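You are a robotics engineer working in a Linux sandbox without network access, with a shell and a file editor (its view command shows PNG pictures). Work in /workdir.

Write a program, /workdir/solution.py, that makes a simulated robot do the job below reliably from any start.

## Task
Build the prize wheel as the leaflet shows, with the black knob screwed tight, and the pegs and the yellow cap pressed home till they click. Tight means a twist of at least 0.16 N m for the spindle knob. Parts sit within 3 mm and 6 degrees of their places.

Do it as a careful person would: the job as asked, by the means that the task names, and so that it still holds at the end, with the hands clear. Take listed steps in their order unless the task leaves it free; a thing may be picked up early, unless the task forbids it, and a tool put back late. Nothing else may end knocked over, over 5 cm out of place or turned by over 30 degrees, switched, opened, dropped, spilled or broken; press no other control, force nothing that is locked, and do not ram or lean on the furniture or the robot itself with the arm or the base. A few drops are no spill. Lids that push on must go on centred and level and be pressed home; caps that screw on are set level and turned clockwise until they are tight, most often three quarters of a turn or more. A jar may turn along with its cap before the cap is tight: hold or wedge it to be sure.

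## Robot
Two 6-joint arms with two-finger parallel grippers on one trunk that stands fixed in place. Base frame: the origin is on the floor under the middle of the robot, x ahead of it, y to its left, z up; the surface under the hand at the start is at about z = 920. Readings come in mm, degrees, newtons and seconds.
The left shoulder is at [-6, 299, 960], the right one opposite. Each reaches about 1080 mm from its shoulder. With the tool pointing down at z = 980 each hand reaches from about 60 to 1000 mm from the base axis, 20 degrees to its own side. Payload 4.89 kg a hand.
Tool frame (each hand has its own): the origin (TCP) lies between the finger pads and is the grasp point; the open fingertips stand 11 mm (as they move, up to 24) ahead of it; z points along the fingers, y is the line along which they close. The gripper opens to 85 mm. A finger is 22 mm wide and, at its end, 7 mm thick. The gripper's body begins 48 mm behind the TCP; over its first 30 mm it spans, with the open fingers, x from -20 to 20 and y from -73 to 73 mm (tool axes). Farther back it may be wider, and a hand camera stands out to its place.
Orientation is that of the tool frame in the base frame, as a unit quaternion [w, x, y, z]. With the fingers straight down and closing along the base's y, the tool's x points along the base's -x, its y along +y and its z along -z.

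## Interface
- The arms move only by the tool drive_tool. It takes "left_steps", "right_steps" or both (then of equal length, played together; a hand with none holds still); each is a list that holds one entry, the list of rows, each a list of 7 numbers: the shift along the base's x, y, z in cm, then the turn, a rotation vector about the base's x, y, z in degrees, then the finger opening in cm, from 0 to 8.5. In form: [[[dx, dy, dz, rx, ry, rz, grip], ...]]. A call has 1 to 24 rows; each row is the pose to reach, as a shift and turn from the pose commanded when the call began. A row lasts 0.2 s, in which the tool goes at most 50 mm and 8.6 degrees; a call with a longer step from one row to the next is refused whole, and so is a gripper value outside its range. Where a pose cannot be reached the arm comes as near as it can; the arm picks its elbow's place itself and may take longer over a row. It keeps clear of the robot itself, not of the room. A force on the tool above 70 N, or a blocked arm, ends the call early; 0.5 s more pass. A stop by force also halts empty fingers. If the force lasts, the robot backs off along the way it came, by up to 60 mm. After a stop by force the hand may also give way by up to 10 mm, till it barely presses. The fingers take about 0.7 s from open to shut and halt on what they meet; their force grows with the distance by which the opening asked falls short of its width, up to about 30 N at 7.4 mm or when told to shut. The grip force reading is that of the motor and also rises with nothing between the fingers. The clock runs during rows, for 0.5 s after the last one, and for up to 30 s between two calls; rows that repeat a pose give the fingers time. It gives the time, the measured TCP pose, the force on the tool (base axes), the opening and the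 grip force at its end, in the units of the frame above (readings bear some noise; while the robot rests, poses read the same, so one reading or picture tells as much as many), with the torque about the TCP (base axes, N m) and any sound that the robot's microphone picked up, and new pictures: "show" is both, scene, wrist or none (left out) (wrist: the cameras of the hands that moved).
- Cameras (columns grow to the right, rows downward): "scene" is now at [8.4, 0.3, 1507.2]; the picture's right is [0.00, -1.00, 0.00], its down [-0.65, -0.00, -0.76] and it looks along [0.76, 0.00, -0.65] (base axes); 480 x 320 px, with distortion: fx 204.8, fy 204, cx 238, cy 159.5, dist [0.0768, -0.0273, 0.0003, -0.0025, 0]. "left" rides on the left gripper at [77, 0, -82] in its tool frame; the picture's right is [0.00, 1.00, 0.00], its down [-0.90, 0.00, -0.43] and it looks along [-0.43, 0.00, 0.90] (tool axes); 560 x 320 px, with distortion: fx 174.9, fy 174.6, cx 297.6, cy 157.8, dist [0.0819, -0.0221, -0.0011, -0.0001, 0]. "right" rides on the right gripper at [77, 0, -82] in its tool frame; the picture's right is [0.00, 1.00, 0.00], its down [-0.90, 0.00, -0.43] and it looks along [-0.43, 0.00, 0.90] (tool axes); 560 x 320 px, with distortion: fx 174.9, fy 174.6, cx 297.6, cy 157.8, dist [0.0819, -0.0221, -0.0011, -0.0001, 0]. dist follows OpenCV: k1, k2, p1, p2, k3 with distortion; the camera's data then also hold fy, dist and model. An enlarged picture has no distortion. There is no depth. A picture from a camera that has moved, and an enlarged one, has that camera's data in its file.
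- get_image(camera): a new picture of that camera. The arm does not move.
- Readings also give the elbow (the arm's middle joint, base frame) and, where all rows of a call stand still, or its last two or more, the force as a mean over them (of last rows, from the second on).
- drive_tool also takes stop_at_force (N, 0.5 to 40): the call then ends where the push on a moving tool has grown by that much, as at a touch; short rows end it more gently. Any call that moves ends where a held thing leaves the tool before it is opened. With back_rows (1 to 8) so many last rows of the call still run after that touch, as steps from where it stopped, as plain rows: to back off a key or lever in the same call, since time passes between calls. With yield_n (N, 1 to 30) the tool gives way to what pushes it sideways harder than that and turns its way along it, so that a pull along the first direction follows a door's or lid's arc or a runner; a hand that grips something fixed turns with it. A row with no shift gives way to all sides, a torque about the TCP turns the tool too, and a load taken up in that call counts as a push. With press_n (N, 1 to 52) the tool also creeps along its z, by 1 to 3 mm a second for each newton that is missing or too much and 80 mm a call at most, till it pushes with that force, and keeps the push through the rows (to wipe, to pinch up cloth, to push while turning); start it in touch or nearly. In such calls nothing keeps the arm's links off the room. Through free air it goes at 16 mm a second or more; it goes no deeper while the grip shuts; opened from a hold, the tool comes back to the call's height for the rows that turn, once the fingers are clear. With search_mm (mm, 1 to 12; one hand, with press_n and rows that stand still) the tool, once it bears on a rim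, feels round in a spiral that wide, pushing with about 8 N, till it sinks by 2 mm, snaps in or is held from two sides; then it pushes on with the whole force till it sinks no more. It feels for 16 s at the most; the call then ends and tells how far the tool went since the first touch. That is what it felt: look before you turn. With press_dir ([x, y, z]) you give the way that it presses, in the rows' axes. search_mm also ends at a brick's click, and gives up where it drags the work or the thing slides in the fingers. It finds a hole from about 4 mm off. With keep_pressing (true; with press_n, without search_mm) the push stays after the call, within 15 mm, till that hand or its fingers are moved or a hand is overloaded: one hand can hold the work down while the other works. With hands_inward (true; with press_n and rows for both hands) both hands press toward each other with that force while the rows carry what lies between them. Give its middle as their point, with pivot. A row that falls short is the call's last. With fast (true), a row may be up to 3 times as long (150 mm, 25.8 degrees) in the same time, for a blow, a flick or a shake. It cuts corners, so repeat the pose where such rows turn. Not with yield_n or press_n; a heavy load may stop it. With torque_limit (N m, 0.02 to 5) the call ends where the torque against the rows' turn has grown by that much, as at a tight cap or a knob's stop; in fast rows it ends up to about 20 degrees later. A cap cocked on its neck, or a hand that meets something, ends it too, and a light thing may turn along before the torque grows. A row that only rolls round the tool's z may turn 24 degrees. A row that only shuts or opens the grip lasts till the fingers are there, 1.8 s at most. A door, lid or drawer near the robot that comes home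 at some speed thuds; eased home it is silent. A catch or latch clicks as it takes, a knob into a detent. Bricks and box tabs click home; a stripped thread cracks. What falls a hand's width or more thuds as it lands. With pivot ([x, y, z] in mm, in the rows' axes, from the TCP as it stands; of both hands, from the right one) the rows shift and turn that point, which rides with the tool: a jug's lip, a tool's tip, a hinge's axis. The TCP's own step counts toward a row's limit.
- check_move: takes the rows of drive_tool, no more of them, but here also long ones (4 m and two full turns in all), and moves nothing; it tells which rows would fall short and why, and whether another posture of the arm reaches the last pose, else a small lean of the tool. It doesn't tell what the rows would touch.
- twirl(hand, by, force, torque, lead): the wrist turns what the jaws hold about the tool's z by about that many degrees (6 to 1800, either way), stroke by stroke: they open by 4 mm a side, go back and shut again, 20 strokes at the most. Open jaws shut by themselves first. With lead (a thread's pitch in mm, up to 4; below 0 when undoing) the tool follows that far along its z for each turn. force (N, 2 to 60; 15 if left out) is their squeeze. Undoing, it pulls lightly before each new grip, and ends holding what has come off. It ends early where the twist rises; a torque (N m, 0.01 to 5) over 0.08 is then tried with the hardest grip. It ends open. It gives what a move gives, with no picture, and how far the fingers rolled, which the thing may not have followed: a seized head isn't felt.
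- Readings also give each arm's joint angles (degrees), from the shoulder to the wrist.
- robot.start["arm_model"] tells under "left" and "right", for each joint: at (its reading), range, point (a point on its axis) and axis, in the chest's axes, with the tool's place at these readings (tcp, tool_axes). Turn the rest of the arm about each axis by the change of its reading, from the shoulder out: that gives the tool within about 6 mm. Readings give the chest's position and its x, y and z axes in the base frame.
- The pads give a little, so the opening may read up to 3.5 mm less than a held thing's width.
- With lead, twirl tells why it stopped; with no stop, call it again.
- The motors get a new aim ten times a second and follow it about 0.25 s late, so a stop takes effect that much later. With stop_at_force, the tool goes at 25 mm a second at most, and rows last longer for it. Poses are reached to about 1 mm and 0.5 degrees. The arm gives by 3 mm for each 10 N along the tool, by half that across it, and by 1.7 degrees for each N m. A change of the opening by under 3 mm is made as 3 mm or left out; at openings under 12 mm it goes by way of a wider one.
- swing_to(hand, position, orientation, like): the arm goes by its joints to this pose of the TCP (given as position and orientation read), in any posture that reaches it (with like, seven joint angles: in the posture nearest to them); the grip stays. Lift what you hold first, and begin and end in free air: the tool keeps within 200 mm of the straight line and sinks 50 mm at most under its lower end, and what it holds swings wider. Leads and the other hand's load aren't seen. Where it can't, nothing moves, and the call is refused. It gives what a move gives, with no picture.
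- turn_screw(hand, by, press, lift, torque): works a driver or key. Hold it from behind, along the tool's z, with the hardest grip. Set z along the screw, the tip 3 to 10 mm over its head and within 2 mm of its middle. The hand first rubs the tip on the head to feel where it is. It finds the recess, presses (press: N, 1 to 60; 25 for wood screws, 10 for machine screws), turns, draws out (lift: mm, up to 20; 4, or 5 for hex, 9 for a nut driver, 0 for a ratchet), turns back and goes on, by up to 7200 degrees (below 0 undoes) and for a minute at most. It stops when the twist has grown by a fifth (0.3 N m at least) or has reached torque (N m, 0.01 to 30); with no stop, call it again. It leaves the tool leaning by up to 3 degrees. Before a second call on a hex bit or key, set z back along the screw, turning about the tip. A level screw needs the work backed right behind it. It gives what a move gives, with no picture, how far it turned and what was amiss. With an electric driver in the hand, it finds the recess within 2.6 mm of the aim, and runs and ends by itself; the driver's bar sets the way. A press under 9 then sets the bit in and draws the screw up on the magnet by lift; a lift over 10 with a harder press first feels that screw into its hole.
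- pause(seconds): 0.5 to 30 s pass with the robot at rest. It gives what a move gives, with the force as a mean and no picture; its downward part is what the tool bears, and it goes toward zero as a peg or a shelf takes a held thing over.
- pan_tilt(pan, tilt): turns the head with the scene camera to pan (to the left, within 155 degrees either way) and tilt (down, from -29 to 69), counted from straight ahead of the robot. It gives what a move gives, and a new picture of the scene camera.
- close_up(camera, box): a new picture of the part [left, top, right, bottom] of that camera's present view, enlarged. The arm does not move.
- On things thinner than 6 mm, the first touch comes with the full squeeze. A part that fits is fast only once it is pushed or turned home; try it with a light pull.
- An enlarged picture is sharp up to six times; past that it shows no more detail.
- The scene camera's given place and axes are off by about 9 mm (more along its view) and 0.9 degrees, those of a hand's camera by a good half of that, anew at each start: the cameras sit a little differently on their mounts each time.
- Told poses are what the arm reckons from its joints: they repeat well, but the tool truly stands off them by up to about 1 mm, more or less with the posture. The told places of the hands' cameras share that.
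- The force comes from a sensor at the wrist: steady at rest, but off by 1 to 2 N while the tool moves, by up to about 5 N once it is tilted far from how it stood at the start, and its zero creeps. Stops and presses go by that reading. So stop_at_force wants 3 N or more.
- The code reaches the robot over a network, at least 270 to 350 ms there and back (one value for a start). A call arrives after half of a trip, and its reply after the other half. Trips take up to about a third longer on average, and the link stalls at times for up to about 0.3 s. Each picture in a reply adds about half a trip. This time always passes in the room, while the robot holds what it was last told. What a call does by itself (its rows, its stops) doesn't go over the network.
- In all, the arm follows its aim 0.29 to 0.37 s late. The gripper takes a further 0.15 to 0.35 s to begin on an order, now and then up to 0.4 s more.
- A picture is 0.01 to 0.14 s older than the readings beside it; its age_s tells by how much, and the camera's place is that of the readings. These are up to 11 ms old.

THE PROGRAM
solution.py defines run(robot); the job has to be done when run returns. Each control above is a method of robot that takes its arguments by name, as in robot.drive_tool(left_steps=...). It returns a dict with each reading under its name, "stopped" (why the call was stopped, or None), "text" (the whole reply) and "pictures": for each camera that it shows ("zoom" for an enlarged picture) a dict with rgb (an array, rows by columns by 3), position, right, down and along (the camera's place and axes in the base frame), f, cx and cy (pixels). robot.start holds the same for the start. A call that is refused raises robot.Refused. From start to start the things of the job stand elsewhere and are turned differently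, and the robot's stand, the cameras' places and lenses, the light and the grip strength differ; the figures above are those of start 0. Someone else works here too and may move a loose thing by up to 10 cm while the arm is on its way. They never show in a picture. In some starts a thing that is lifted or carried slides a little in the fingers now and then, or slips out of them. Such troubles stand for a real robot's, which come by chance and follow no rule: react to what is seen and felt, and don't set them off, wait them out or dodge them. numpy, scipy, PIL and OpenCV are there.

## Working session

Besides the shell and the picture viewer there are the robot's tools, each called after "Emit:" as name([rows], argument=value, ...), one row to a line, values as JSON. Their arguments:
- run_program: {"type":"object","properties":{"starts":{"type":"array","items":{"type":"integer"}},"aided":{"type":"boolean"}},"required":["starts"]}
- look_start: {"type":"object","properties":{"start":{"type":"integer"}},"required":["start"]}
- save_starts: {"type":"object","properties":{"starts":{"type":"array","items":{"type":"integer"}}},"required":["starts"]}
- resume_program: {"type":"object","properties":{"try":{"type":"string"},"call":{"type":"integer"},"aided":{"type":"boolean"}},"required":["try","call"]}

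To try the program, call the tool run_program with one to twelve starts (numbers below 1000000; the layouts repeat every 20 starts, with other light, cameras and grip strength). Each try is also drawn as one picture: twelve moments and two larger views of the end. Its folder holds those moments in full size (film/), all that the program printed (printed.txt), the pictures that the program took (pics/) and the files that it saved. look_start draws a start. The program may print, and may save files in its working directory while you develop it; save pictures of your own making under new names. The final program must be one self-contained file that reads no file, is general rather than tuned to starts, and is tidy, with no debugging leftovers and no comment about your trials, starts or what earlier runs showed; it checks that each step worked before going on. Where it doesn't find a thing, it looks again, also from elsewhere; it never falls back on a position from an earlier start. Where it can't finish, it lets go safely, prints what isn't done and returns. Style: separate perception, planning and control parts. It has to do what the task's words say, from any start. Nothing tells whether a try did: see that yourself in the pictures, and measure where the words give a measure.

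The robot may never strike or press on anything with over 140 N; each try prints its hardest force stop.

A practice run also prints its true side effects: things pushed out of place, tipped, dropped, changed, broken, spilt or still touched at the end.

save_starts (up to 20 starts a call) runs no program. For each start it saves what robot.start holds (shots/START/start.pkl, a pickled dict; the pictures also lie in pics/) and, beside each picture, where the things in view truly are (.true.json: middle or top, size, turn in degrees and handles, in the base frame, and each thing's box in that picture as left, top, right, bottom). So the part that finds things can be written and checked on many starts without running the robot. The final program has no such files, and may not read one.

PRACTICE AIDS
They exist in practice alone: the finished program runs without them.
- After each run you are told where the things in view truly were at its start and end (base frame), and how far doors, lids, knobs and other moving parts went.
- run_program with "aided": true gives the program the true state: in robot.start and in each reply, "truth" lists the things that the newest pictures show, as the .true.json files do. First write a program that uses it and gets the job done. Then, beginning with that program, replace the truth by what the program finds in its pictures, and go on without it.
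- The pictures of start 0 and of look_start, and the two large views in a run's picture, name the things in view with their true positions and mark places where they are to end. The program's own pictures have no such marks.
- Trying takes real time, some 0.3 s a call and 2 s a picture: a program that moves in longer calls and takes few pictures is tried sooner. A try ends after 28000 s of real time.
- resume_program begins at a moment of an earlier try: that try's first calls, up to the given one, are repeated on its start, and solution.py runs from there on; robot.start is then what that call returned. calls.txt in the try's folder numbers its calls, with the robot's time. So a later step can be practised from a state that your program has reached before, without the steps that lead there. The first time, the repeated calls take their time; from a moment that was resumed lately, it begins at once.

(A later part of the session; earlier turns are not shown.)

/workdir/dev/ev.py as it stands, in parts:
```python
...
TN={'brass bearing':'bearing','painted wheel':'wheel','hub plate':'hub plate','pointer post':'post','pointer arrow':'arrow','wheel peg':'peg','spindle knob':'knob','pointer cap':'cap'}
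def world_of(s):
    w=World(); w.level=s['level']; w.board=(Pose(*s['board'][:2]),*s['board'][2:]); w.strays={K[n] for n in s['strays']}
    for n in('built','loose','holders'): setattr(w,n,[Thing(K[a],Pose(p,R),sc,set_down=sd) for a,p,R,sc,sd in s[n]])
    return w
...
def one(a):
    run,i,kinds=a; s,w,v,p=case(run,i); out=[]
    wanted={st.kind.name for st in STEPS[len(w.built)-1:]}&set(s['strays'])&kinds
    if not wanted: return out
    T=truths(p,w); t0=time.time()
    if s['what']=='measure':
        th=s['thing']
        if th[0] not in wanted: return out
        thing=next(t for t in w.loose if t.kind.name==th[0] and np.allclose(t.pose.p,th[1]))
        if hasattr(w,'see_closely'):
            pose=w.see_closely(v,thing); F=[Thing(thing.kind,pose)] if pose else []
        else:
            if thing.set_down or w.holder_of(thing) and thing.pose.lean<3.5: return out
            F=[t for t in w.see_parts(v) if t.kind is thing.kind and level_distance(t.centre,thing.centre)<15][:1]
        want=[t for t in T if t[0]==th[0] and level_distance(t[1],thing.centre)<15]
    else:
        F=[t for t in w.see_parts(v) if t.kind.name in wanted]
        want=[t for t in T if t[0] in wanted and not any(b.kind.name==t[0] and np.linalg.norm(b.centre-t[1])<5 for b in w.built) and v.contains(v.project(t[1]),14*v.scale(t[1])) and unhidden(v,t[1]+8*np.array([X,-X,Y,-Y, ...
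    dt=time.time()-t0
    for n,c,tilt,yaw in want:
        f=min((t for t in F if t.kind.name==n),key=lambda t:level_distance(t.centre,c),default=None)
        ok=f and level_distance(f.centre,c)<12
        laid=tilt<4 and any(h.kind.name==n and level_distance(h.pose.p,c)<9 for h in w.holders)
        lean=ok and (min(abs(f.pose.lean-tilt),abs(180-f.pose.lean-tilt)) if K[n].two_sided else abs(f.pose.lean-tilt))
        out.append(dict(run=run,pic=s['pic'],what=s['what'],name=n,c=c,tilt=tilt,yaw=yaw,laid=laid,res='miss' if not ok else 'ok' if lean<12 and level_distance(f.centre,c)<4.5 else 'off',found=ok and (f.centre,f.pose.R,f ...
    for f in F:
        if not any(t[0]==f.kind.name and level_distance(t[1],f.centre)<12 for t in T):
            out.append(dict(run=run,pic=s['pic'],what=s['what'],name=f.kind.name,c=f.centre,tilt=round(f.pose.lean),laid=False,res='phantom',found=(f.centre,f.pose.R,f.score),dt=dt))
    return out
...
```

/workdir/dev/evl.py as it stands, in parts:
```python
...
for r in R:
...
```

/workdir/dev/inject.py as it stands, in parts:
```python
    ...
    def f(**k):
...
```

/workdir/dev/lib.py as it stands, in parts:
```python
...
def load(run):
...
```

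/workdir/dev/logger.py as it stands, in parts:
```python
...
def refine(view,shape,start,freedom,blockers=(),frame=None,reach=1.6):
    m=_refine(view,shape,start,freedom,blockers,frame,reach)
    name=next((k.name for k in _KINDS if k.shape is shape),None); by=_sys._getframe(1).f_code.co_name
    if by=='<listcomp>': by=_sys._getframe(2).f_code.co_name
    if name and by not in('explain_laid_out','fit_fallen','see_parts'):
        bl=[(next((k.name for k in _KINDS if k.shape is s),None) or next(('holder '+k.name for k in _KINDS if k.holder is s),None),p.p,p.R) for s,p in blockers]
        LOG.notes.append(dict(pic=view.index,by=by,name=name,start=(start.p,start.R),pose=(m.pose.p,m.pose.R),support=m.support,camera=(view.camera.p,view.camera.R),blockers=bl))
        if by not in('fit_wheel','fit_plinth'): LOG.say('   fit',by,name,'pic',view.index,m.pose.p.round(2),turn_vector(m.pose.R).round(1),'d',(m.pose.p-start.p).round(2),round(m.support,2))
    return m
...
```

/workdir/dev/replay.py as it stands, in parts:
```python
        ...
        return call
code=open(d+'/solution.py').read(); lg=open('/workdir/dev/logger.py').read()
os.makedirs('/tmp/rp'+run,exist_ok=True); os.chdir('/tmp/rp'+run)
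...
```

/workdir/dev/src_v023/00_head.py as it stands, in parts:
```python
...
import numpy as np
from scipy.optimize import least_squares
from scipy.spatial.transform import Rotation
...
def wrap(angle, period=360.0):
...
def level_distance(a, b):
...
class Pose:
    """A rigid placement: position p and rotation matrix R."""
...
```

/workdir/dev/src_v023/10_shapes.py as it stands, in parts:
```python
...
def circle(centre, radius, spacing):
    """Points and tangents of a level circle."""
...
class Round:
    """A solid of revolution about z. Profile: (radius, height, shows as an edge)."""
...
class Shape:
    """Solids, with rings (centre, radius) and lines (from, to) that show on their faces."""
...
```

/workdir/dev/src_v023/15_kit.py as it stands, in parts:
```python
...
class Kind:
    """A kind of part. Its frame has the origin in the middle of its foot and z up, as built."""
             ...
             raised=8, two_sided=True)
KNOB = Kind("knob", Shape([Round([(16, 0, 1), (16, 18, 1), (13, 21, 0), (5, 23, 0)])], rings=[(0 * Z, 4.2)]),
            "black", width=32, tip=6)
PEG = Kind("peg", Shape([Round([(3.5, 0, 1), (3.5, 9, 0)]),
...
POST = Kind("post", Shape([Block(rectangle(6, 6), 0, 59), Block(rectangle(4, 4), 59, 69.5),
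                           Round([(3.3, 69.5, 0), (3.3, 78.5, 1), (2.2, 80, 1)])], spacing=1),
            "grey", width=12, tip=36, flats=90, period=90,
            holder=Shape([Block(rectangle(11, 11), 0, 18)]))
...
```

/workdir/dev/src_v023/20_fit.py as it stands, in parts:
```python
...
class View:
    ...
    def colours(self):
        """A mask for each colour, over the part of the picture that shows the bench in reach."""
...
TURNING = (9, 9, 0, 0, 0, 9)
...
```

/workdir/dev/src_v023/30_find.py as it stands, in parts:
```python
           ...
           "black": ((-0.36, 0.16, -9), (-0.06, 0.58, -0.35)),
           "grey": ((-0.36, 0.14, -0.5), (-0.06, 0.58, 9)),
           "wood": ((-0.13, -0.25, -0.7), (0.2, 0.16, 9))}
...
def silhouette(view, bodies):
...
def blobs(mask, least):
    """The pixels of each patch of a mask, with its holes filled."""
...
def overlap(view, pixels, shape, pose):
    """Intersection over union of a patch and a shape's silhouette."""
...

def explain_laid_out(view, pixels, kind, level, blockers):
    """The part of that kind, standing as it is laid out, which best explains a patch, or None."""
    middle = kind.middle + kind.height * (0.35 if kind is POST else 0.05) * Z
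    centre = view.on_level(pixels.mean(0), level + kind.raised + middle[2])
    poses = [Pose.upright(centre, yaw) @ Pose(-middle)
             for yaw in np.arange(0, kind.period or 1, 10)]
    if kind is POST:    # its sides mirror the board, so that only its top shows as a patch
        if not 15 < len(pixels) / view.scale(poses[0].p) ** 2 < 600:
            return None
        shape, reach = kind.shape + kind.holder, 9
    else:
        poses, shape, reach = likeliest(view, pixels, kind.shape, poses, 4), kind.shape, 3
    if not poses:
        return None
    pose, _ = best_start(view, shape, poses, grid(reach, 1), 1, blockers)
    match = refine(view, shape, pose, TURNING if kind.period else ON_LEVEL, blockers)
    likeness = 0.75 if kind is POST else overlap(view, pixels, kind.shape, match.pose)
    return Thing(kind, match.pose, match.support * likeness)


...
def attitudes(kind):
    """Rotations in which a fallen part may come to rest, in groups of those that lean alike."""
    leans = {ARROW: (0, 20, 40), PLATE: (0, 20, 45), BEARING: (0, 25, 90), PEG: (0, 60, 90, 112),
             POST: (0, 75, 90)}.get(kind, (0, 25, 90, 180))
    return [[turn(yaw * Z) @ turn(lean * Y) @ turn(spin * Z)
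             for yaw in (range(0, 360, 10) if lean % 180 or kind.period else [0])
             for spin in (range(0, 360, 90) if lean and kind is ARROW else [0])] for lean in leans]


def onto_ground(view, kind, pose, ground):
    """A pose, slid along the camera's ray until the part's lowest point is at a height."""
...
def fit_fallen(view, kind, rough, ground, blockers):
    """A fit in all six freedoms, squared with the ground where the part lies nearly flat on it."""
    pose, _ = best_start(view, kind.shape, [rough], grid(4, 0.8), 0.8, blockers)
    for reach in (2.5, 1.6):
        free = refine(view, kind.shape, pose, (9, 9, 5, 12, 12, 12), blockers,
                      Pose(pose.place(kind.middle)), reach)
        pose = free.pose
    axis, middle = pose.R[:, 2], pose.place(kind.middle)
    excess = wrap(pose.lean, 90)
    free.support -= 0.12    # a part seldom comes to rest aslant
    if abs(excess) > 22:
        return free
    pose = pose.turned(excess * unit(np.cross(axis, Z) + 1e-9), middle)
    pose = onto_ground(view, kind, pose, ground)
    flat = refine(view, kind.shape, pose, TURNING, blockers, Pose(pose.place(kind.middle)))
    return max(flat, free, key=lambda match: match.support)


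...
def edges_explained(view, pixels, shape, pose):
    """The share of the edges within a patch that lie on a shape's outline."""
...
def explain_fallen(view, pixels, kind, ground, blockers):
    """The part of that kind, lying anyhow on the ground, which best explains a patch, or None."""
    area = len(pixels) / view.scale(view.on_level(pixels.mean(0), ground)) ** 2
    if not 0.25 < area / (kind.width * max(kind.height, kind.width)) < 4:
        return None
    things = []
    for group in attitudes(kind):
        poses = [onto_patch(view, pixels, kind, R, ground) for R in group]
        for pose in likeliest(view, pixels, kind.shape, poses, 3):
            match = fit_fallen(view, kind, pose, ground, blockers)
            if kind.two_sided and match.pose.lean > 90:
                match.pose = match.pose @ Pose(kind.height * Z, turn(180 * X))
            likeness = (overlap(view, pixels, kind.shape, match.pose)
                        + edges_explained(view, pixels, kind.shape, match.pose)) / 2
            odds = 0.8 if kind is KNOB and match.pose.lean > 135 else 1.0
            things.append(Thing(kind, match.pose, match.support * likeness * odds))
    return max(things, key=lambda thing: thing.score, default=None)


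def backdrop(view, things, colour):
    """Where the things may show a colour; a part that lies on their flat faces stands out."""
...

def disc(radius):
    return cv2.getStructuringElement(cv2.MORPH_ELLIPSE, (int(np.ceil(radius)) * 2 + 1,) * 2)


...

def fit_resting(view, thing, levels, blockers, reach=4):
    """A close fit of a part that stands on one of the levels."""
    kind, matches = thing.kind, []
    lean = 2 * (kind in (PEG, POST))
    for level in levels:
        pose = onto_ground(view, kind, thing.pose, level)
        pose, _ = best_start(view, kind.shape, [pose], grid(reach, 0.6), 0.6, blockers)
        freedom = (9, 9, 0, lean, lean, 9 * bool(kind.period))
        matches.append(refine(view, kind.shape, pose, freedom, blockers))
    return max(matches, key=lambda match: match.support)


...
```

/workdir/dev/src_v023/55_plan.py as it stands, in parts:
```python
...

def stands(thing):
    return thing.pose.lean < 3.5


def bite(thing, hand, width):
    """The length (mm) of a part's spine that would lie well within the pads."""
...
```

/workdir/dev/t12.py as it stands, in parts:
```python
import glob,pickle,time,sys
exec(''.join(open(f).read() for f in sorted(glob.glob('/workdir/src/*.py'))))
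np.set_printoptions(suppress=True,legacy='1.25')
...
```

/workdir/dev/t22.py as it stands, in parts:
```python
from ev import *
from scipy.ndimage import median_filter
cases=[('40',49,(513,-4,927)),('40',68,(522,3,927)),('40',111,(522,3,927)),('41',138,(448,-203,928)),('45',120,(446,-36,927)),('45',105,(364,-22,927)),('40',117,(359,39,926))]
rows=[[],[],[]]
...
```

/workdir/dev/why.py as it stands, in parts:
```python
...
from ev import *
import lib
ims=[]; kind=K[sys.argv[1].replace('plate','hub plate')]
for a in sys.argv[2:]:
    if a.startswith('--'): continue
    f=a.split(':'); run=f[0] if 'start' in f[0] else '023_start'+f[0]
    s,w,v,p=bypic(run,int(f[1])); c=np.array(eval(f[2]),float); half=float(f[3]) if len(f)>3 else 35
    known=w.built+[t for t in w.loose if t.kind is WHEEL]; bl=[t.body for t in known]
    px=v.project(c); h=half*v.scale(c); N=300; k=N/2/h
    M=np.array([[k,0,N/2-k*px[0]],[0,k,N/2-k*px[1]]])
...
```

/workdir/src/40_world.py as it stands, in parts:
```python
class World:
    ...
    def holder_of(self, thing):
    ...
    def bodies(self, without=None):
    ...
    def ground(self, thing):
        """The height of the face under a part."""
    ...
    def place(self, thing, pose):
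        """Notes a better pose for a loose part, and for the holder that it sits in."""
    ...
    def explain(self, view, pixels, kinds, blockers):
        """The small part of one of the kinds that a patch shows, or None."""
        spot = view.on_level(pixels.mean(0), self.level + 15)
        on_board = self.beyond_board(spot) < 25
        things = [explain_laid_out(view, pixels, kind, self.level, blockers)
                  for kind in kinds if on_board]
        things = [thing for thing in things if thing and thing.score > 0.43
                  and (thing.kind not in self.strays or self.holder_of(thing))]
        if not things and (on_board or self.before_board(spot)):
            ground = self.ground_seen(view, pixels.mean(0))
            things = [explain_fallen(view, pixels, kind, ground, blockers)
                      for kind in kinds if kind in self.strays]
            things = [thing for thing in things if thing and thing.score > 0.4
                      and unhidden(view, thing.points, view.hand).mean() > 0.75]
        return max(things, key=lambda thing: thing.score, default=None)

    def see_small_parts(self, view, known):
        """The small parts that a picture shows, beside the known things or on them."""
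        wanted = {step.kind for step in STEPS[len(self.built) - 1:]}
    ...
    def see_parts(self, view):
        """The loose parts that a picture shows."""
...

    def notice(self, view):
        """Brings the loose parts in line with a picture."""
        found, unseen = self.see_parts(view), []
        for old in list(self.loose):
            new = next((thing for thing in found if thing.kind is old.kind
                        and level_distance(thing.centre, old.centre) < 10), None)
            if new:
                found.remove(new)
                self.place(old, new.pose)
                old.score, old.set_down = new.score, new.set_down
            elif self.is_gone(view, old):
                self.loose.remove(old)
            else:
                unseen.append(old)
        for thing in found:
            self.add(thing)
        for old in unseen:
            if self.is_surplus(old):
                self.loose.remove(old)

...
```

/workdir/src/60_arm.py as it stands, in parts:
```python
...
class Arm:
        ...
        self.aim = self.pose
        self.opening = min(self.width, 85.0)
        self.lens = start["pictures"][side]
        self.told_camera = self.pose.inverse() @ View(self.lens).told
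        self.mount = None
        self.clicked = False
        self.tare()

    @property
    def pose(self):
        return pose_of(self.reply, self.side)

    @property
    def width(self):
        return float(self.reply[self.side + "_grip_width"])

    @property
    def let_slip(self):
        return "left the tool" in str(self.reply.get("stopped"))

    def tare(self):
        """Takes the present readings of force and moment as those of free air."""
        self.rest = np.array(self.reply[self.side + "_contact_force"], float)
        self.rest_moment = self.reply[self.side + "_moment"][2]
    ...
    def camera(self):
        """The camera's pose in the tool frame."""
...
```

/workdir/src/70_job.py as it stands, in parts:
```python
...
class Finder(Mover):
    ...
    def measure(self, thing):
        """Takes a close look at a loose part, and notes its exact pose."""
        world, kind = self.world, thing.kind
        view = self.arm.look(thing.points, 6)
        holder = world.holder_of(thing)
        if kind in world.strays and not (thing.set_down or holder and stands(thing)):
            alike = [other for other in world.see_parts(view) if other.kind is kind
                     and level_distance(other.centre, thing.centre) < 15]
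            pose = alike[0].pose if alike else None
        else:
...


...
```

View /workdir/a.png

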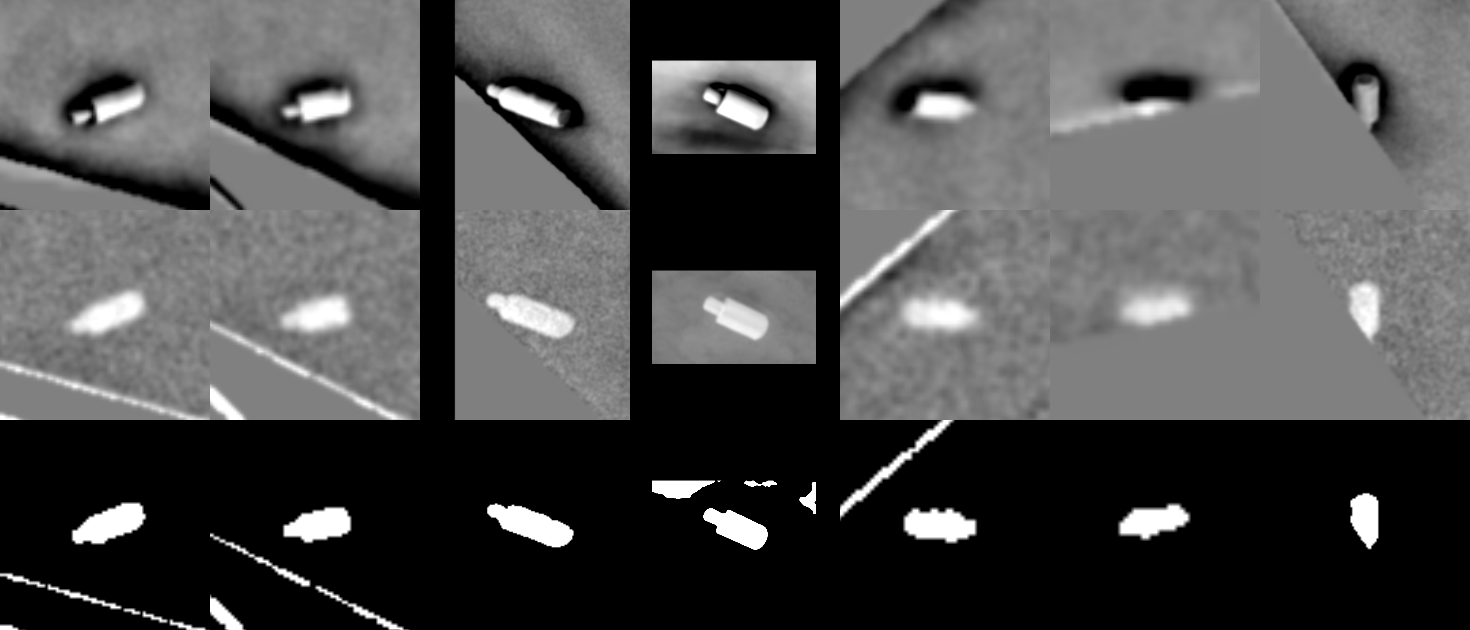

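```bash
cd /workdir; cat > dev/ed.py <<'EOF'
class Ed:
    def __init__(s,name):
        import glob; s.p=glob.glob('/workdir/src/%s*'%name)[0]; s.s=open(s.p).read()
    def rep(s,a,b):
        assert s.s.count(a)==1,(a,s.s.count(a)); s.s=s.s.replace(a,b); s.save(); return s
    def cut(s,a,b,new):
        assert s.s.count(a)==1,(a,s.s.count(a)); i=s.s.index(a); j=s.s.index(b,i+1); s.s=s.s[:i]+new+s.s[j:]; s.save(); return s
    def save(s): open(s.p,'w').write(s.s)
EOF
cd dev; python - <<'EOF'
from ed import Ed
Ed('00').rep('from scipy.optimize','from scipy.ndimage import median_filter\nfrom scipy.optimize')
Ed('15').rep('''KNOB = Kind("knob", Shape([Round([(16, 0, 1), (16, 18, 1), (13, 21, 0), (5, 23, 0)])], rings=[(0 * Z, 4.2)]),
            "black", width=32, tip=6)''','''KNOB = Kind("knob", Shape([Round([(16, 0, 1), (16, 13.5, 1), (15.4, 13.6, 0), (15.4, 18.5, 0),
                                  (14.4, 20, 1), (2, 23, 0)])], rings=[(0 * Z, 4.2)]),
            "black", width=32, tip=6)''')
e=Ed('30')
e.rep('''           "grey": ((''','''           "dark": ((-0.36, -0.1, -9), (0.1, 0.58, -0.65)),
           "grey": ((''')
e.rep('PEG: (0, 60, 90, 112),','PEG: (0, 60, 90, 112, 180),')
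e.cut('def disc(radius):','def fit_resting','''def grown(mask, *radii):
    """A mask, widened by each radius (px) in turn; a negative one narrows it."""
    for radius in radii:
        distance = cv2.distanceTransform(np.uint8((mask > 0) == (radius < 0)), cv2.DIST_L2, 5)
        mask = np.uint8((distance > max(abs(radius), 1)) == (radius < 0))
    return mask


def standing_out(view, ground, scale):
    """Where something on a plain ground (a mask) is creamier or much lighter than that."""
    lab = np.where(ground[..., None], view.lab, np.median(view.lab[ground > 0], 0))
    coarse = cv2.resize(lab, None, fx=0.25 / scale, fy=0.25 / scale, interpolation=cv2.INTER_AREA)
    plain = cv2.resize(median_filter(coarse, (13, 13, 1)), tuple(view.size))
    excess = cv2.GaussianBlur(lab, (0, 0), max(0.8, 0.5 * scale)) - plain
    return ground & ((excess[..., 0] > 14) | (excess[..., 2] > 2.3))


def patches(view, level, things, colour, fallen):
    """The patches of a colour that the known things do not account for."""
    scale, painted = view.focal / (view.camera.p[2] - level), view.colours[colour]
    if not fallen:
        known = silhouette(view, [thing.body for thing in things] + view.hand)
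        return list(blobs(painted & ~grown(known, 2 * scale), 12))
    unknown = 1 - grown(backdrop(view, things, colour), 1.5 * scale)
    mask = grown(painted & unknown, -1.5 * scale, 1.5 * scale)
    if colour == "black":   # the knob's dome mirrors the board
        mask |= grown(mask, 7 * scale) & view.colours["dark"] & unknown
    joined = grown(mask, 7 * scale, -7 * scale)
    if colour != "grey":
        return list(blobs(mask | joined, 12))
    found = list(blobs(mask | joined & painted, 12))
    bench = grown(mask, -15 * scale, 25 * scale) & mask
    if bench.any():
        found += blobs(grown(standing_out(view, bench, scale), -2 * scale, 2 * scale), 12)
    return found


''')
e.rep('''    axis, middle = pose.R[:, 2], pose.place(kind.middle)
    excess = wrap(pose.lean, 90)
    free.support -= 0.12    # a part seldom comes to rest aslant
''','''    lowest = pose.place(kind.shape.hull)[:, 2].min()
    if not ground - 2 < lowest < ground + 9:
        pose = onto_ground(view, kind, pose, ground + 7 * (lowest > ground))
        free = refine(view, kind.shape, pose, TURNING, blockers, Pose(pose.place(kind.middle)))
    axis, middle = pose.R[:, 2], pose.place(kind.middle)
    excess = wrap(pose.lean, 90)
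    free.support -= 0.12    # a part seldom comes to rest aslant
''')
e.rep('''            likeness = (overlap(view, pixels, kind.shape, match.pose)
                        + edges_explained(view, pixels, kind.shape, match.pose)) / 2
''','''            likeness = (2 * overlap(view, pixels, kind.shape, match.pose)
                        + edges_explained(view, pixels, kind.shape, match.pose)) / 3
''')
e=Ed('40')
e.rep('''    def notice(self, view):''','''    def see_closely(self, view, thing):
        """A loose part's exact pose from a close view, or None if the part isn't there."""
        kind, holder, blockers = thing.kind, self.holder_of(thing), self.bodies(thing)
        if kind in self.strays and not (thing.set_down or holder and stands(thing)):
            for other in self.see_parts(view):
                if other.kind is kind and level_distance(other.centre, thing.centre) < 15:
                    return other.pose
            match = fit_fallen(view, kind, thing.pose, self.ground(thing), blockers)
            return match.pose if match.support > 0.6 else None
        blockers += [(kind.holder, holder.pose)] if holder else []
        match = fit_resting(view, thing, {self.level, self.level + kind.raised}, blockers)
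        return match.pose if match.support > 0.5 else None

    def notice(self, view):''')
Ed('55').rep('''def stands(thing):
    return thing.pose.lean < 3.5


''','')
Ed('30').rep('''    @property
    def points(self):
        return self.pose.place(self.kind.shape.hull)
''','''    @property
    def points(self):
        return self.pose.place(self.kind.shape.hull)

    @property
    def stands(self):
        return self.pose.lean < 3.5
''')
import re,glob
for p in glob.glob('/workdir/src/*.py'):
    s=open(p).read(); t=s.replace('stands(thing)','thing.stands')
    if t!=s: open(p,'w').write(t)
EOF
python why.py peg 40:49:513,-4,927 40:61:596,10,988 40:111:522,3,927 41:138:448,-203,928 42:84:662,171,987 45:120:446,-36,927 43:100:581,-92,945 43:118:616,-27,946 40:97:823,-234,945 42:103:667,173,987 43:128:570,149,975 45:84:601,-189,956 45:57:601,-189,956 42:68:662,171,987 45:87:624,-175,947; cp ../a.png ../b.png;  python why.py knob 41:59:635,-106,956 41:68:680,-136,956 41:75:680,-136,956 41:67:680,-136,956 43:46:567,251,954 43:56:567,251,954 43:62:567,251,954 43:45:567,251,954 41:70:680,-136,956 43:52:567,251,954; cp ../a.png ../c.png; python why.py post 42:155:717,94,987:55 42:151:717,94,987:55 42:160:717,94,987:55 45:163:669,-44,980:55 45:161:669,-44,980:55; python -c "
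import cv2,numpy as np
cv2.imwrite('../a.png',cv2.resize(np.vstack([cv2.imread('../%s.png'%n) for n in 'bca']),None,fx=.8,fy=.8,interpolation=cv2.INTER_AREA))"
```

```text
40 49 g920 [0 0 0] l90 sc0.60 ov0.83 ee0.63
40 61 g981 [0 0 0] l90 sc0.69 ov0.71 ee0.87
40 111 g918 [-1  0 -2] l90 sc0.67 ov0.88 ee0.64
41 138 g920 none area 3476 | g920 [ 1  0 -1] l89 sc0.75 ov0.90 ee0.90
42 84 g980 [3 2 0] l90 sc0.73 ov0.72 ee0.88
45 120 g919 [ 2  2 -1] l90 sc0.70 ov0.78 ee0.86
43 100 g938 [2 1 0] l90 sc0.69 ov0.87 ee0.83
43 118 g938 [-3  7 11] l65 sc0.58 ov0.85 ee0.79
40 97 g938 [0 1 0] l89 sc0.50 ov0.59 ee0.93
42 103 g980 [-1 -2  0] l90 sc0.64 ov0.69 ee0.66
43 128 g980 [-2 -7 12] l90 sc0.29 ov0.55 ee0.53
45 84 g939 [0 2 0] l180 sc0.79 ov0.91 ee0.90
45 57 g939 none area 2168
42 68 g980 [-1 -1  0] l90 sc0.54 ov0.57 ee0.60
45 87 g939 [ 0  1 -1] l89 sc0.78 ov0.88 ee0.81
41 59 g940 [-1  0  2] l85 sc0.46 ov0.93 ee0.61
41 68 g940 [0 0 2] l84 sc0.41 ov0.90 ee0.40
41 75 g940 [ 0 -1  2] l84 sc0.50 ov0.92 ee0.54
41 67 g940 [0 0 1] l90 sc0.57 ov0.86 ee0.58
43 46 g938 [0 1 1] l89 sc0.48 ov0.86 ee0.48
43 56 g938 [0 1 1] l90 sc0.51 ov0.94 ee0.48
43 62 g938 [0 0 1] l89 sc0.57 ov0.83 ee0.67
43 45 g938 [3 0 1] l90 sc0.58 ov0.87 ee0.79
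41 70 g939 [-2  7  4] l84 sc0.53 ov0.79 ee0.55
43 52 g940 [ 0 -3  2] l89 sc0.49 ov0.64 ee0.52
42 155 g980 [ 1 -1 -1] l90 sc0.72 ov0.83 ee0.82
42 151 g950 [19 -8  3] l0 sc0.33 ov0.41 ee0.85 | g980 [-19   9   0] l89 sc0.39 ov0.48 ee0.72
42 160 g981 [-18   8   1] l90 sc0.37 ov0.47 ee0.63
45 163 g940 none area 264
45 161 g940 none area 225
```

View /workdir/a.png

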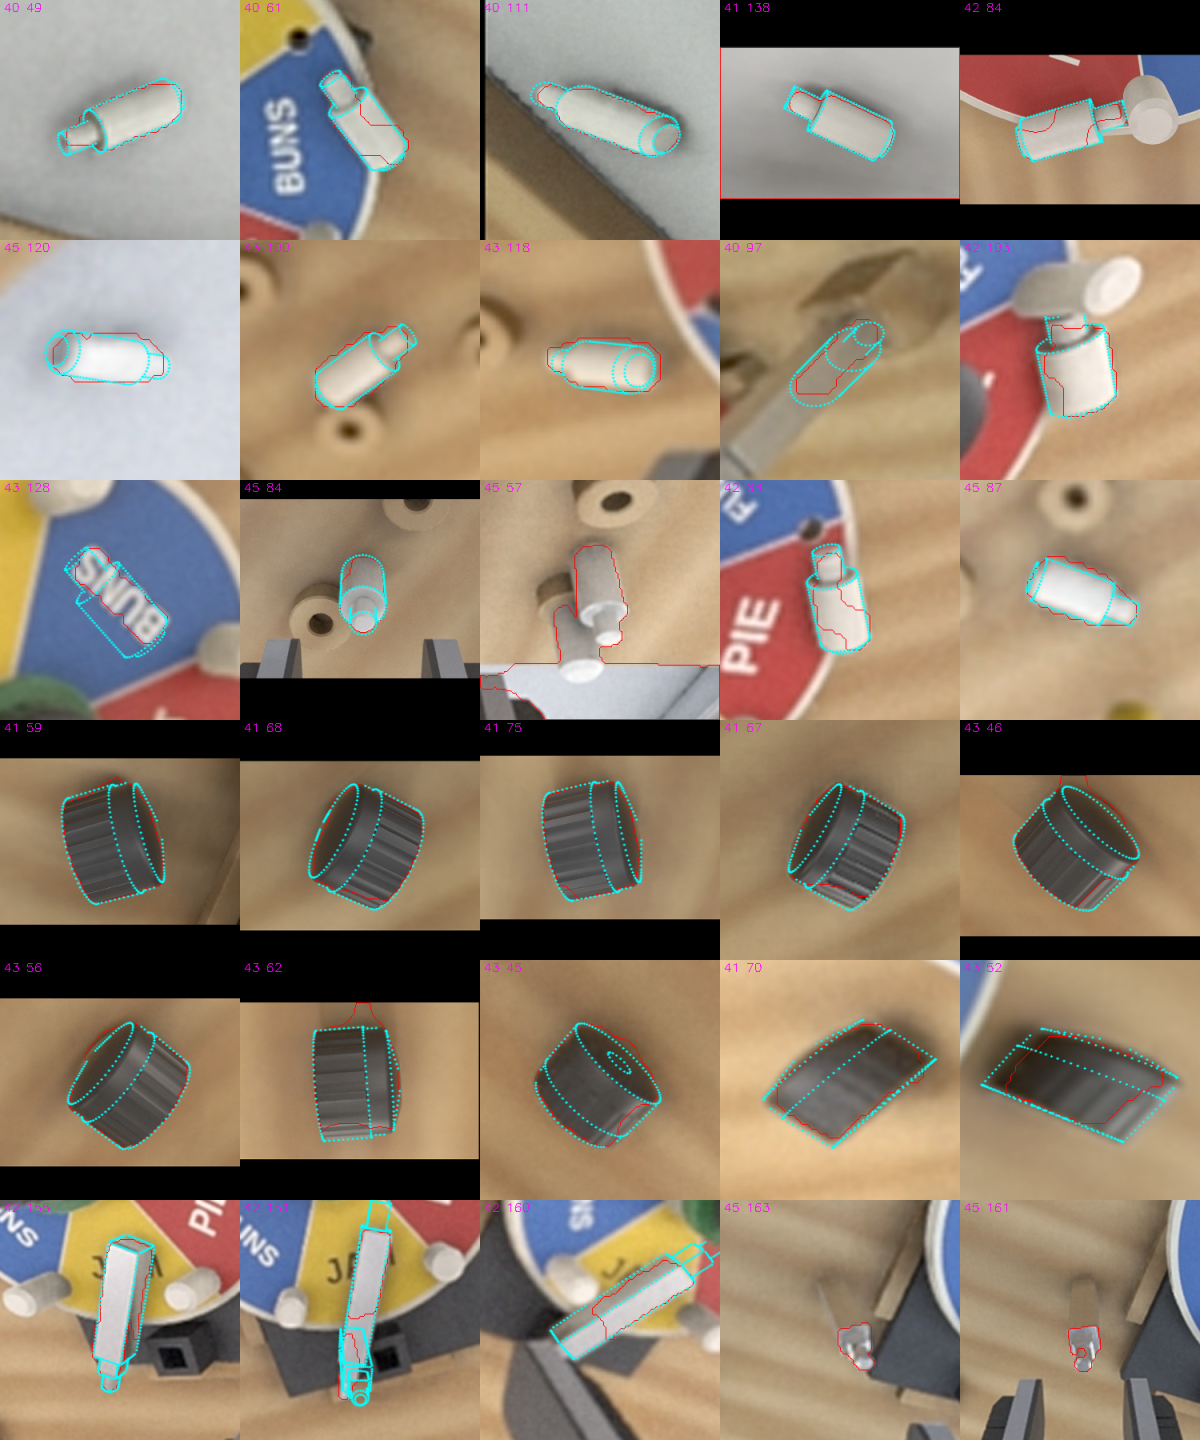

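```bash
cd /workdir/dev; python - <<'EOF'
from ed import Ed
e=Ed('30')
e.rep('''def explain_laid_out(view, pixels, kind, level, blockers):
    """The part of that kind, standing as it is laid out, which best explains a patch, or None."""
''','''def explain_standing(view, pixels, kind, level, blockers, in_holder=True):
    """The part of that kind, standing as it is laid out, which best explains a patch, or None."""
''')
e.rep('shape, reach = kind.shape + kind.holder, 9','shape, reach = kind.shape + kind.holder if in_holder else kind.shape, 9')
e.rep('''    return max(things, key=lambda thing: thing.score, default=None)


def backdrop''','''    if kind is POST:
        things.append(explain_standing(view, pixels, kind, ground, blockers, in_holder=False))
    return max(filter(None, things), key=lambda thing: thing.score, default=None)


def backdrop''')
e.rep("if not 0.25 < area /","if not 0.15 < area /")
e=Ed('40')
e.rep('explain_laid_out','explain_standing')
e.rep('thing.score > 0.4\n','thing.score > 0.3\n')
s=open('logger.py').read().replace('explain_laid_out','explain_standing'); open('logger.py','w').write(s)
s=open('ev.py').read()
s=s.replace("def world_of(s):","""import lib
_ef=lib.explain_fallen
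def _e(view,pixels,kind,ground,bl):
    t=_ef(view,pixels,kind,ground,bl)
    if t: t.dbg=(overlap(view,pixels,*t.body),edges_explained(view,pixels,*t.body),view.scale(t.centre),float(view.lab[pixels[:,1],pixels[:,0],0].mean()/np.median(view.lab[...,0])))
    return t
lib.explain_fallen=_e
def world_of(s):""").replace("f.pose.R,f.score)","f.pose.R,f.score,getattr(f,'dbg',None))")
open('ev.py','w').write(s)
EOF
time python ev.py b2; python evl.py b2 all
```

```text
Still running in the background as job /tmp/bash_jobs.1000/164b6527616f (pid 7314).
```

```bash
cd /workdir/dev; cat /tmp/bash_jobs.1000/164b6527616f/stdout | cut -c1-140; python - <<'EOF'
import pickle,numpy as np,cv2
R=pickle.load(open('ev_b2.pkl','rb'))
im=np.full((420,1500,3),255,np.uint8)
for j,(names,xi) in enumerate([(('peg',),0),(('peg',),3),(('post',),0),(('knob','cap','bearing'),0)]):
    for g in np.arange(.3,1.01,.1):
        y=int(410-(g-.28)*560); cv2.line(im,(j*375,y),(j*375+360,y),(220,220,220)); cv2.putText(im,'%.1f'%g,(j*375,y),0,.35,(0,0,0))
    for g in np.arange(.2,1.01,.2):
        x=j*375+int(g*350); cv2.line(im,(x,0),(x,420),(220,220,220)); cv2.putText(im,'%.1f'%(g*(2 if xi==3 else 1)),(x-10,418),0,.35,(0,0,0))
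    for r in R:
        if r['name'] in names and r['found'] and r['found'][3]:
            d=r['found'][3]; c={'ok':(0,160,0),'off':(255,0,0),'phantom':(0,0,255)}[r['res']]
            cv2.circle(im,(j*375+int(d[xi]*(350 if xi==0 else 175)),int(410-(r['found'][2]-.28)*560)),3,c,-1 if r['what']=='notice' else 1)
cv2.imwrite('../a.png',im)
EOF
```

```text
arrow      notice: ok 2 off 0 miss 0 phantom 0 | measure: ok 1 off 0 miss 0 phantom 0 |
bearing    notice: ok 13 off 3 miss 0 phantom 0 | measure: ok 7 off 0 miss 0 phantom 0 |
cap        notice: ok 7 off 5 miss 0 phantom 0 | measure: ok 8 off 0 miss 0 phantom 0 |
hub plate  notice: ok 0 off 0 miss 0 phantom 0 | measure: ok 0 off 0 miss 0 phantom 0 |
knob       notice: ok 32 off 3 miss 0 phantom 2 | measure: ok 15 off 0 miss 0 phantom 0 |
peg        notice: ok 107 off 11 miss 56 phantom 176 | measure: ok 54 off 0 miss 0 phantom 1 |
post       notice: ok 44 off 9 miss 31 phantom 178 | measure: ok 16 off 0 miss 0 phantom 2 |
wheel      notice: ok 21 off 0 miss 3 phantom 0 | measure: ok 14 off 0 miss 0 phantom 0 |
time mean/max 6.7 21.0
40 peg PH 888 -234 947 t90 ok 0 54/0.37 82/0.34 89/0.38 95/0.36 107/0.44 143/0.34 155/0.36 213/0.43 218/0.40
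40 peg  596 10 988 t90 ok 0 m61
40 peg PH 876 123 951 t61 ok 0 61/0.41 68/0.34
40 peg PH 789 267 947 t90 ok 0 61/0.40 68/0.46
40 peg PH 908 -404 927 t90 ok 0 61/0.32
40 peg  522 3 927 t90 ok 6 m110 o116 m177 m178 m183 m185 m187 m188
40 peg  396 102 927 t90 ok 2 o68 o110
40 peg PH 843 260 951 t60 ok 0 73/0.32
40 peg PH 823 -234 945 t90 ok 0 77/0.46 84/0.48 91/0.47 97/0.50 104/0.35 109/0.41 129/0.45 135/0.39 140/0.49
40 peg  141 -212 7 t90 ok 0 m79 m80 m86 m87 m106 m110 m116 m117 m119
40 peg PH 886 -377 927 t93 ok 0 80/0.32
40 peg PH 916 -52 927 t90 ok 0 89/0.32 133/0.30 138/0.36 195/0.30
40 peg PH 738 -420 927 t90 ok 0 93/0.44 206/0.40 243/0.35
40 peg PH 617 4 988 t97 ok 0 97/0.40 109/0.40 145/0.38 172/0.31 174/0.31
40 peg PH 924 -179 927 t90 ok 0 99/0.32
40 peg PH 899 -254 947 t90 ok 0 102/0.33 127/0.31 133/0.39 138/0.35 163/0.35 170/0.47 202/0.37 208/0.35 234/0.40
40 peg PH 540 21 950 t57 ok 0 110/0.32 177/0.45
40 peg  359 39 926 t90 ok 3 o116
40 peg PH 889 -69 947 t90 ok 0 170/0.31
40 peg PH 619 259 951 t63 ok 0 180/0.35
40 peg PH 930 -158 927 t90 ok 0 187/0.34
40 peg PH 738 -11 958 t90 ok 0 188/0.44
40 peg PH 776 -227 956 t180 ok 0 193/0.30
40 peg PH 738 -456 927 t90 ok 0 206/0.41
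41 bearing  656 83 954 t27 ok 4 o19 o24
41 knob  680 -136 956 t86 ok 11 o70 o77
41 knob PH 870 -349 940 t21 ok 0 92/0.32
41 peg PH 850 -203 947 t90 ok 0 101/0.46 115/0.34 132/0.40 142/0.41 148/0.31 156/0.46
41 peg PH 803 394 927 t87 ok 0 101/0.43
41 peg PH 872 66 927 t90 ok 0 101/0.40
41 peg PH 840 -1 947 t90 ok 0 114/0.43 148/0.46 156/0.41
41 peg PH 872 204 927 t90 ok 0 114/0.36
41 peg PH 839 64 947 t90 ok 0 119/0.35
41 peg PH 782 310 951 t56 ok 0 119/0.33
41 peg PH 850 -364 927 t90 ok 0 119/0.31
41 peg PH 842 95 947 t90 ok 0 148/0.46
42 wheel  646 156 999 t38 ok 3 m38
42 peg PH 654 -122 948 t69 ok 0 68/0.52
42 peg PH 913 105 935 t180 ok 0 68/0.33 127/0.32
42 peg PH 917 180 925 t90 ok 0 81/0.38 111/0.33
42 peg PH 918 30 925 t90 ok 0 89/0.33
42 peg PH 914 245 925 t90 ok 0 105/0.32
42 peg PH 918 -94 926 t90 ok 0 118/0.37 129/0.35
42 peg PH 666 51 988 t90 ok 0 118/0.32 129/0.33
42 peg PH 887 241 948 t61 ok 0 121/0.33 131/0.35
42 peg  612 196 946 t90 ok 3 m127
42 peg PH 920 309 925 t90 ok 0 127/0.44
42 peg PH 900 162 934 t117 ok 0 127/0.36
42 peg PH 911 -12 925 t90 ok 0 127/0.33
42 post  757 15 951 t103 ok 2 o145
42 post PH 672 50 1020 t0 ok 0 145/0.36
42 post PH 736 -191 959 t0 ok 0 145/0.34
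42 post PH 784 -192 959 t0 ok 0 145/0.34
42 post  717 94 987 t90 ok 5 o151 m153 m156 m160 m163
42 post PH 698 103 987 t90 ok 0 151/0.39 153/0.37 160/0.37 163/0.51 166*/1.00
42 post PH 830 -44 979 t0 ok 0 151/0.36
42 post PH 637 133 1020 t0 ok 0 151/0.34 164/0.32
42 post PH 780 -258 927 t90 ok 0 151/0.33
42 post PH 670 75 1020 t0 ok 0 151/0.32
42 post PH 851 78 960 t0 ok 0 153/0.34
42 post PH 656 23 1021 t0 ok 0 153/0.33 160/0.35
42 post PH 851 290 959 t0 ok 0 155/0.30
42 post PH 761 189 990 t0 ok 0 156/0.31
42 post PH 942 127 928 t90 ok 0 160/0.37
42 post PH 896 289 942 t63 ok 0 162/0.31
42 post PH 601 439 927 t90 ok 0 163/0.34
42 post PH 785 418 945 t90 ok 0 163/0.32
42 post PH 702 61 1020 t0 ok 0 163/0.31
42 post PH 857 -47 959 t0 ok 0 164/0.30
42 post PH 904 -23 941 t68 ok 0 165/0.31
42 post PH 890 146 946 t90 ok 0 177/0.31
42 cap  716 -50 949 t87 ok 2 o193
42 cap  607 242 948 t87 ok 4 o201 o210
42 cap  604 310 948 t87 ok 2 o206
43 bearing  736 228 950 t5 ok 0 o13
43 knob  582 57 992 t180 ok 2 o41
43 knob PH 860 -252 935 t90 ok 0 41/0.39
43 peg PH 565 137 993 t114 ok 0 78/0.38 118/0.33
43 peg PH 637 415 945 t90 ok 0 111/0.46
43 peg  616 -27 946 t90 ok 3 o118
43 peg PH 549 -188 949 t59 ok 0 118/0.55
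43 peg PH 844 -129 936 t12 ok 0 118/0.45
43 peg PH 874 55 925 t90 ok 0 118/0.40
43 peg PH 853 118 932 t117 ok 0 118/0.35
43 peg PH 866 148 933 t42 ok 0 128/0.44
44 wheel  645 22 994 t33 ok 3 m45 m47
44 peg PH 901 -40 930 t64 ok 0 75/0.43 98/0.39 140/0.39
44 peg PH 886 68 947 t90 ok 0 75/0.40 140/0.33
44 peg PH 895 -250 935 t58 ok 0 88/0.37
44 peg PH 913 -76 927 t90 ok 0 88/0.31
44 peg PH 941 -190 931 t113 ok 0 89/0.33
44 peg PH 667 -97 989 t90 ok 0 98/0.33
44 peg PH 877 -49 952 t67 ok 0 110/0.40
44 peg PH 875 6 953 t62 ok 0 110/0.40 140/0.31
44 peg PH 910 94 927 t90 ok 0 110/0.36
44 peg PH 925 -170 927 t90 ok 0 129/0.48
44 peg PH 922 -253 927 t90 ok 0 129/0.44
44 peg PH 874 -220 953 t120 ok 0 140/0.52
44 cap  729 -230 949 t0 ok 2 o161
45 peg PH 854 230 930 t59 ok 0 42/0.41 51/0.36
45 peg PH 558 85 992 t114 ok 0 42/0.38 78/0.30 120/0.34 131/0.32
45 peg PH 853 -83 931 t114 ok 0 42/0.34
45 peg PH 852 151 931 t49 ok 0 42/0.34 51/0.41 56/0.35 65/0.40 87/0.38 102/0.33 123/0.34 133/0.38
45 peg PH 851 -263 931 t59 ok 0 42/0.32 56/0.32
45 peg  601 -189 956 t180 ok 3 m56 m57 m65 o78
45 peg PH 842 -229 926 t90 ok 0 56/0.32
45 peg PH 710 -298 926 t90 ok 0 61/0.40
45 peg  364 -22 927 t90 ok 4 o105
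45 peg PH 551 -236 951 t58 ok 0 78/0.44
45 peg  624 -175 947 t90 ok 3 m87
45 peg PH 872 -281 926 t90 ok 0 87/0.53
45 peg PH 854 100 930 t58 ok 0 87/0.40 93/0.34 102/0.36 104/0.37 125/0.44 135/0.43
45 peg PH 819 -238 946 t90 ok 0 87/0.33
45 peg PH 844 -124 940 t50 ok 0 93/0.33 118/0.48 125/0.30
45 peg PH 859 279 926 t90 ok 0 102/0.44 123/0.43 133/0.42
45 peg PH 864 42 926 t90 ok 0 102/0.36 116/0.38 123/0.39
45 peg PH 864 -122 933 t121 ok 0 104/0.33 135/0.35
45 peg  446 -36 927 t90 ok 4 o112 o127 o129 m137
45 peg PH 794 -276 927 t90 ok 0 112/0.37
45 peg PH 843 275 940 t125 ok 0 116/0.39
45 peg PH 847 83 941 t15 ok 0 118/0.40 123/0.31
45 peg PH 754 362 951 t62 ok 0 120/0.31 131/0.31
45 peg PH 620 11 988 t90 ok 0 120/0.30
45 peg PH 568 104 989 t98 ok 0 123/0.41
45 post  669 -44 980 t0 ok 30 o163 m165 m173 m178 m183 o186 m188 m190 m193
45 post PH 899 -131 927 t90 ok 0 160/0.40
45 post PH 802 162 960 t0 ok 0 160/0.40
45 post PH 607 -13 1022 t0 ok 0 160/0.31 163/0.31 171/0.31 176/0.35 186/0.34 191/0.33 196/0.30 203/0.37 208/0.34
45 post PH 807 -123 960 t0 ok 0 163/0.36 171/0.40 176/0.36 181/0.31 186/0.37 191/0.33 196/0.34 203/0.39 208/0.31
45 post PH 569 22 1022 t0 ok 0 163/0.34 171/0.33 176/0.36 181/0.35 191/0.34 196/0.30 203/0.30 208/0.34 213/0.34
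45 post PH 843 83 948 t73 ok 0 163/0.33 191/0.35 208/0.32 213/0.34 233/0.36 254/0.35
45 post PH 691 -105 946 t90 ok 0 165/0.51 173/0.53 178/0.43 183/0.50 188/0.44 193/0.53 198/0.48 205/0.44 210/0.52
45 post PH 802 273 960 t0 ok 0 165/0.39 173/0.35 183/0.37 188/0.32 193/0.33 205/0.38 210/0.35 215/0.31 221/0.36
45 post PH 577 130 1021 t0 ok 0 165/0.30 178/0.31 210/0.31 226/0.30 235/0.31 256/0.32
45 post PH 618 139 1021 t0 ok 0 166/0.40 249/0.42
45 post PH 611 74 1021 t0 ok 0 167/0.37 250/0.35
45 post PH 653 6 1021 t0 ok 0 167/0.37 250/0.34
45 post PH 627 12 1021 t0 ok 0 168/0.32
45 post PH 798 55 960 t0 ok 0 171/0.33 176/0.31 181/0.35 186/0.36 196/0.40 203/0.37 219/0.36 224/0.35 238/0.34
45 post PH 805 76 960 t0 ok 0 173/0.38 183/0.33 188/0.42 193/0.35 205/0.40 226/0.38 228/0.38 235/0.39 240/0.32
45 post PH 843 -297 928 t90 ok 0 173/0.36 205/0.47
45 post PH 804 121 960 t0 ok 0 173/0.32 188/0.33 215/0.31 235/0.35 266/0.32
45 post PH 862 9 929 t90 ok 0 175/0.37 212/0.31
45 post PH 861 274 926 t90 ok 0 198/0.31 226/0.34
45 post PH 738 -265 960 t0 ok 0 203/0.31 272/0.31
45 post PH 782 -263 947 t90 ok 0 207/0.37
45 post PH 663 -56 992 t0 ok 0 207/0.36
45 post PH 865 39 926 t90 ok 0 215/0.34
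45 post PH 859 -159 929 t90 ok 0 217/0.38
45 post PH 758 319 960 t0 ok 0 254/0.34
45 post PH 843 -24 942 t66 ok 0 263/0.40
45 post PH 853 -125 944 t75 ok 0 263/0.33 270/0.31
```

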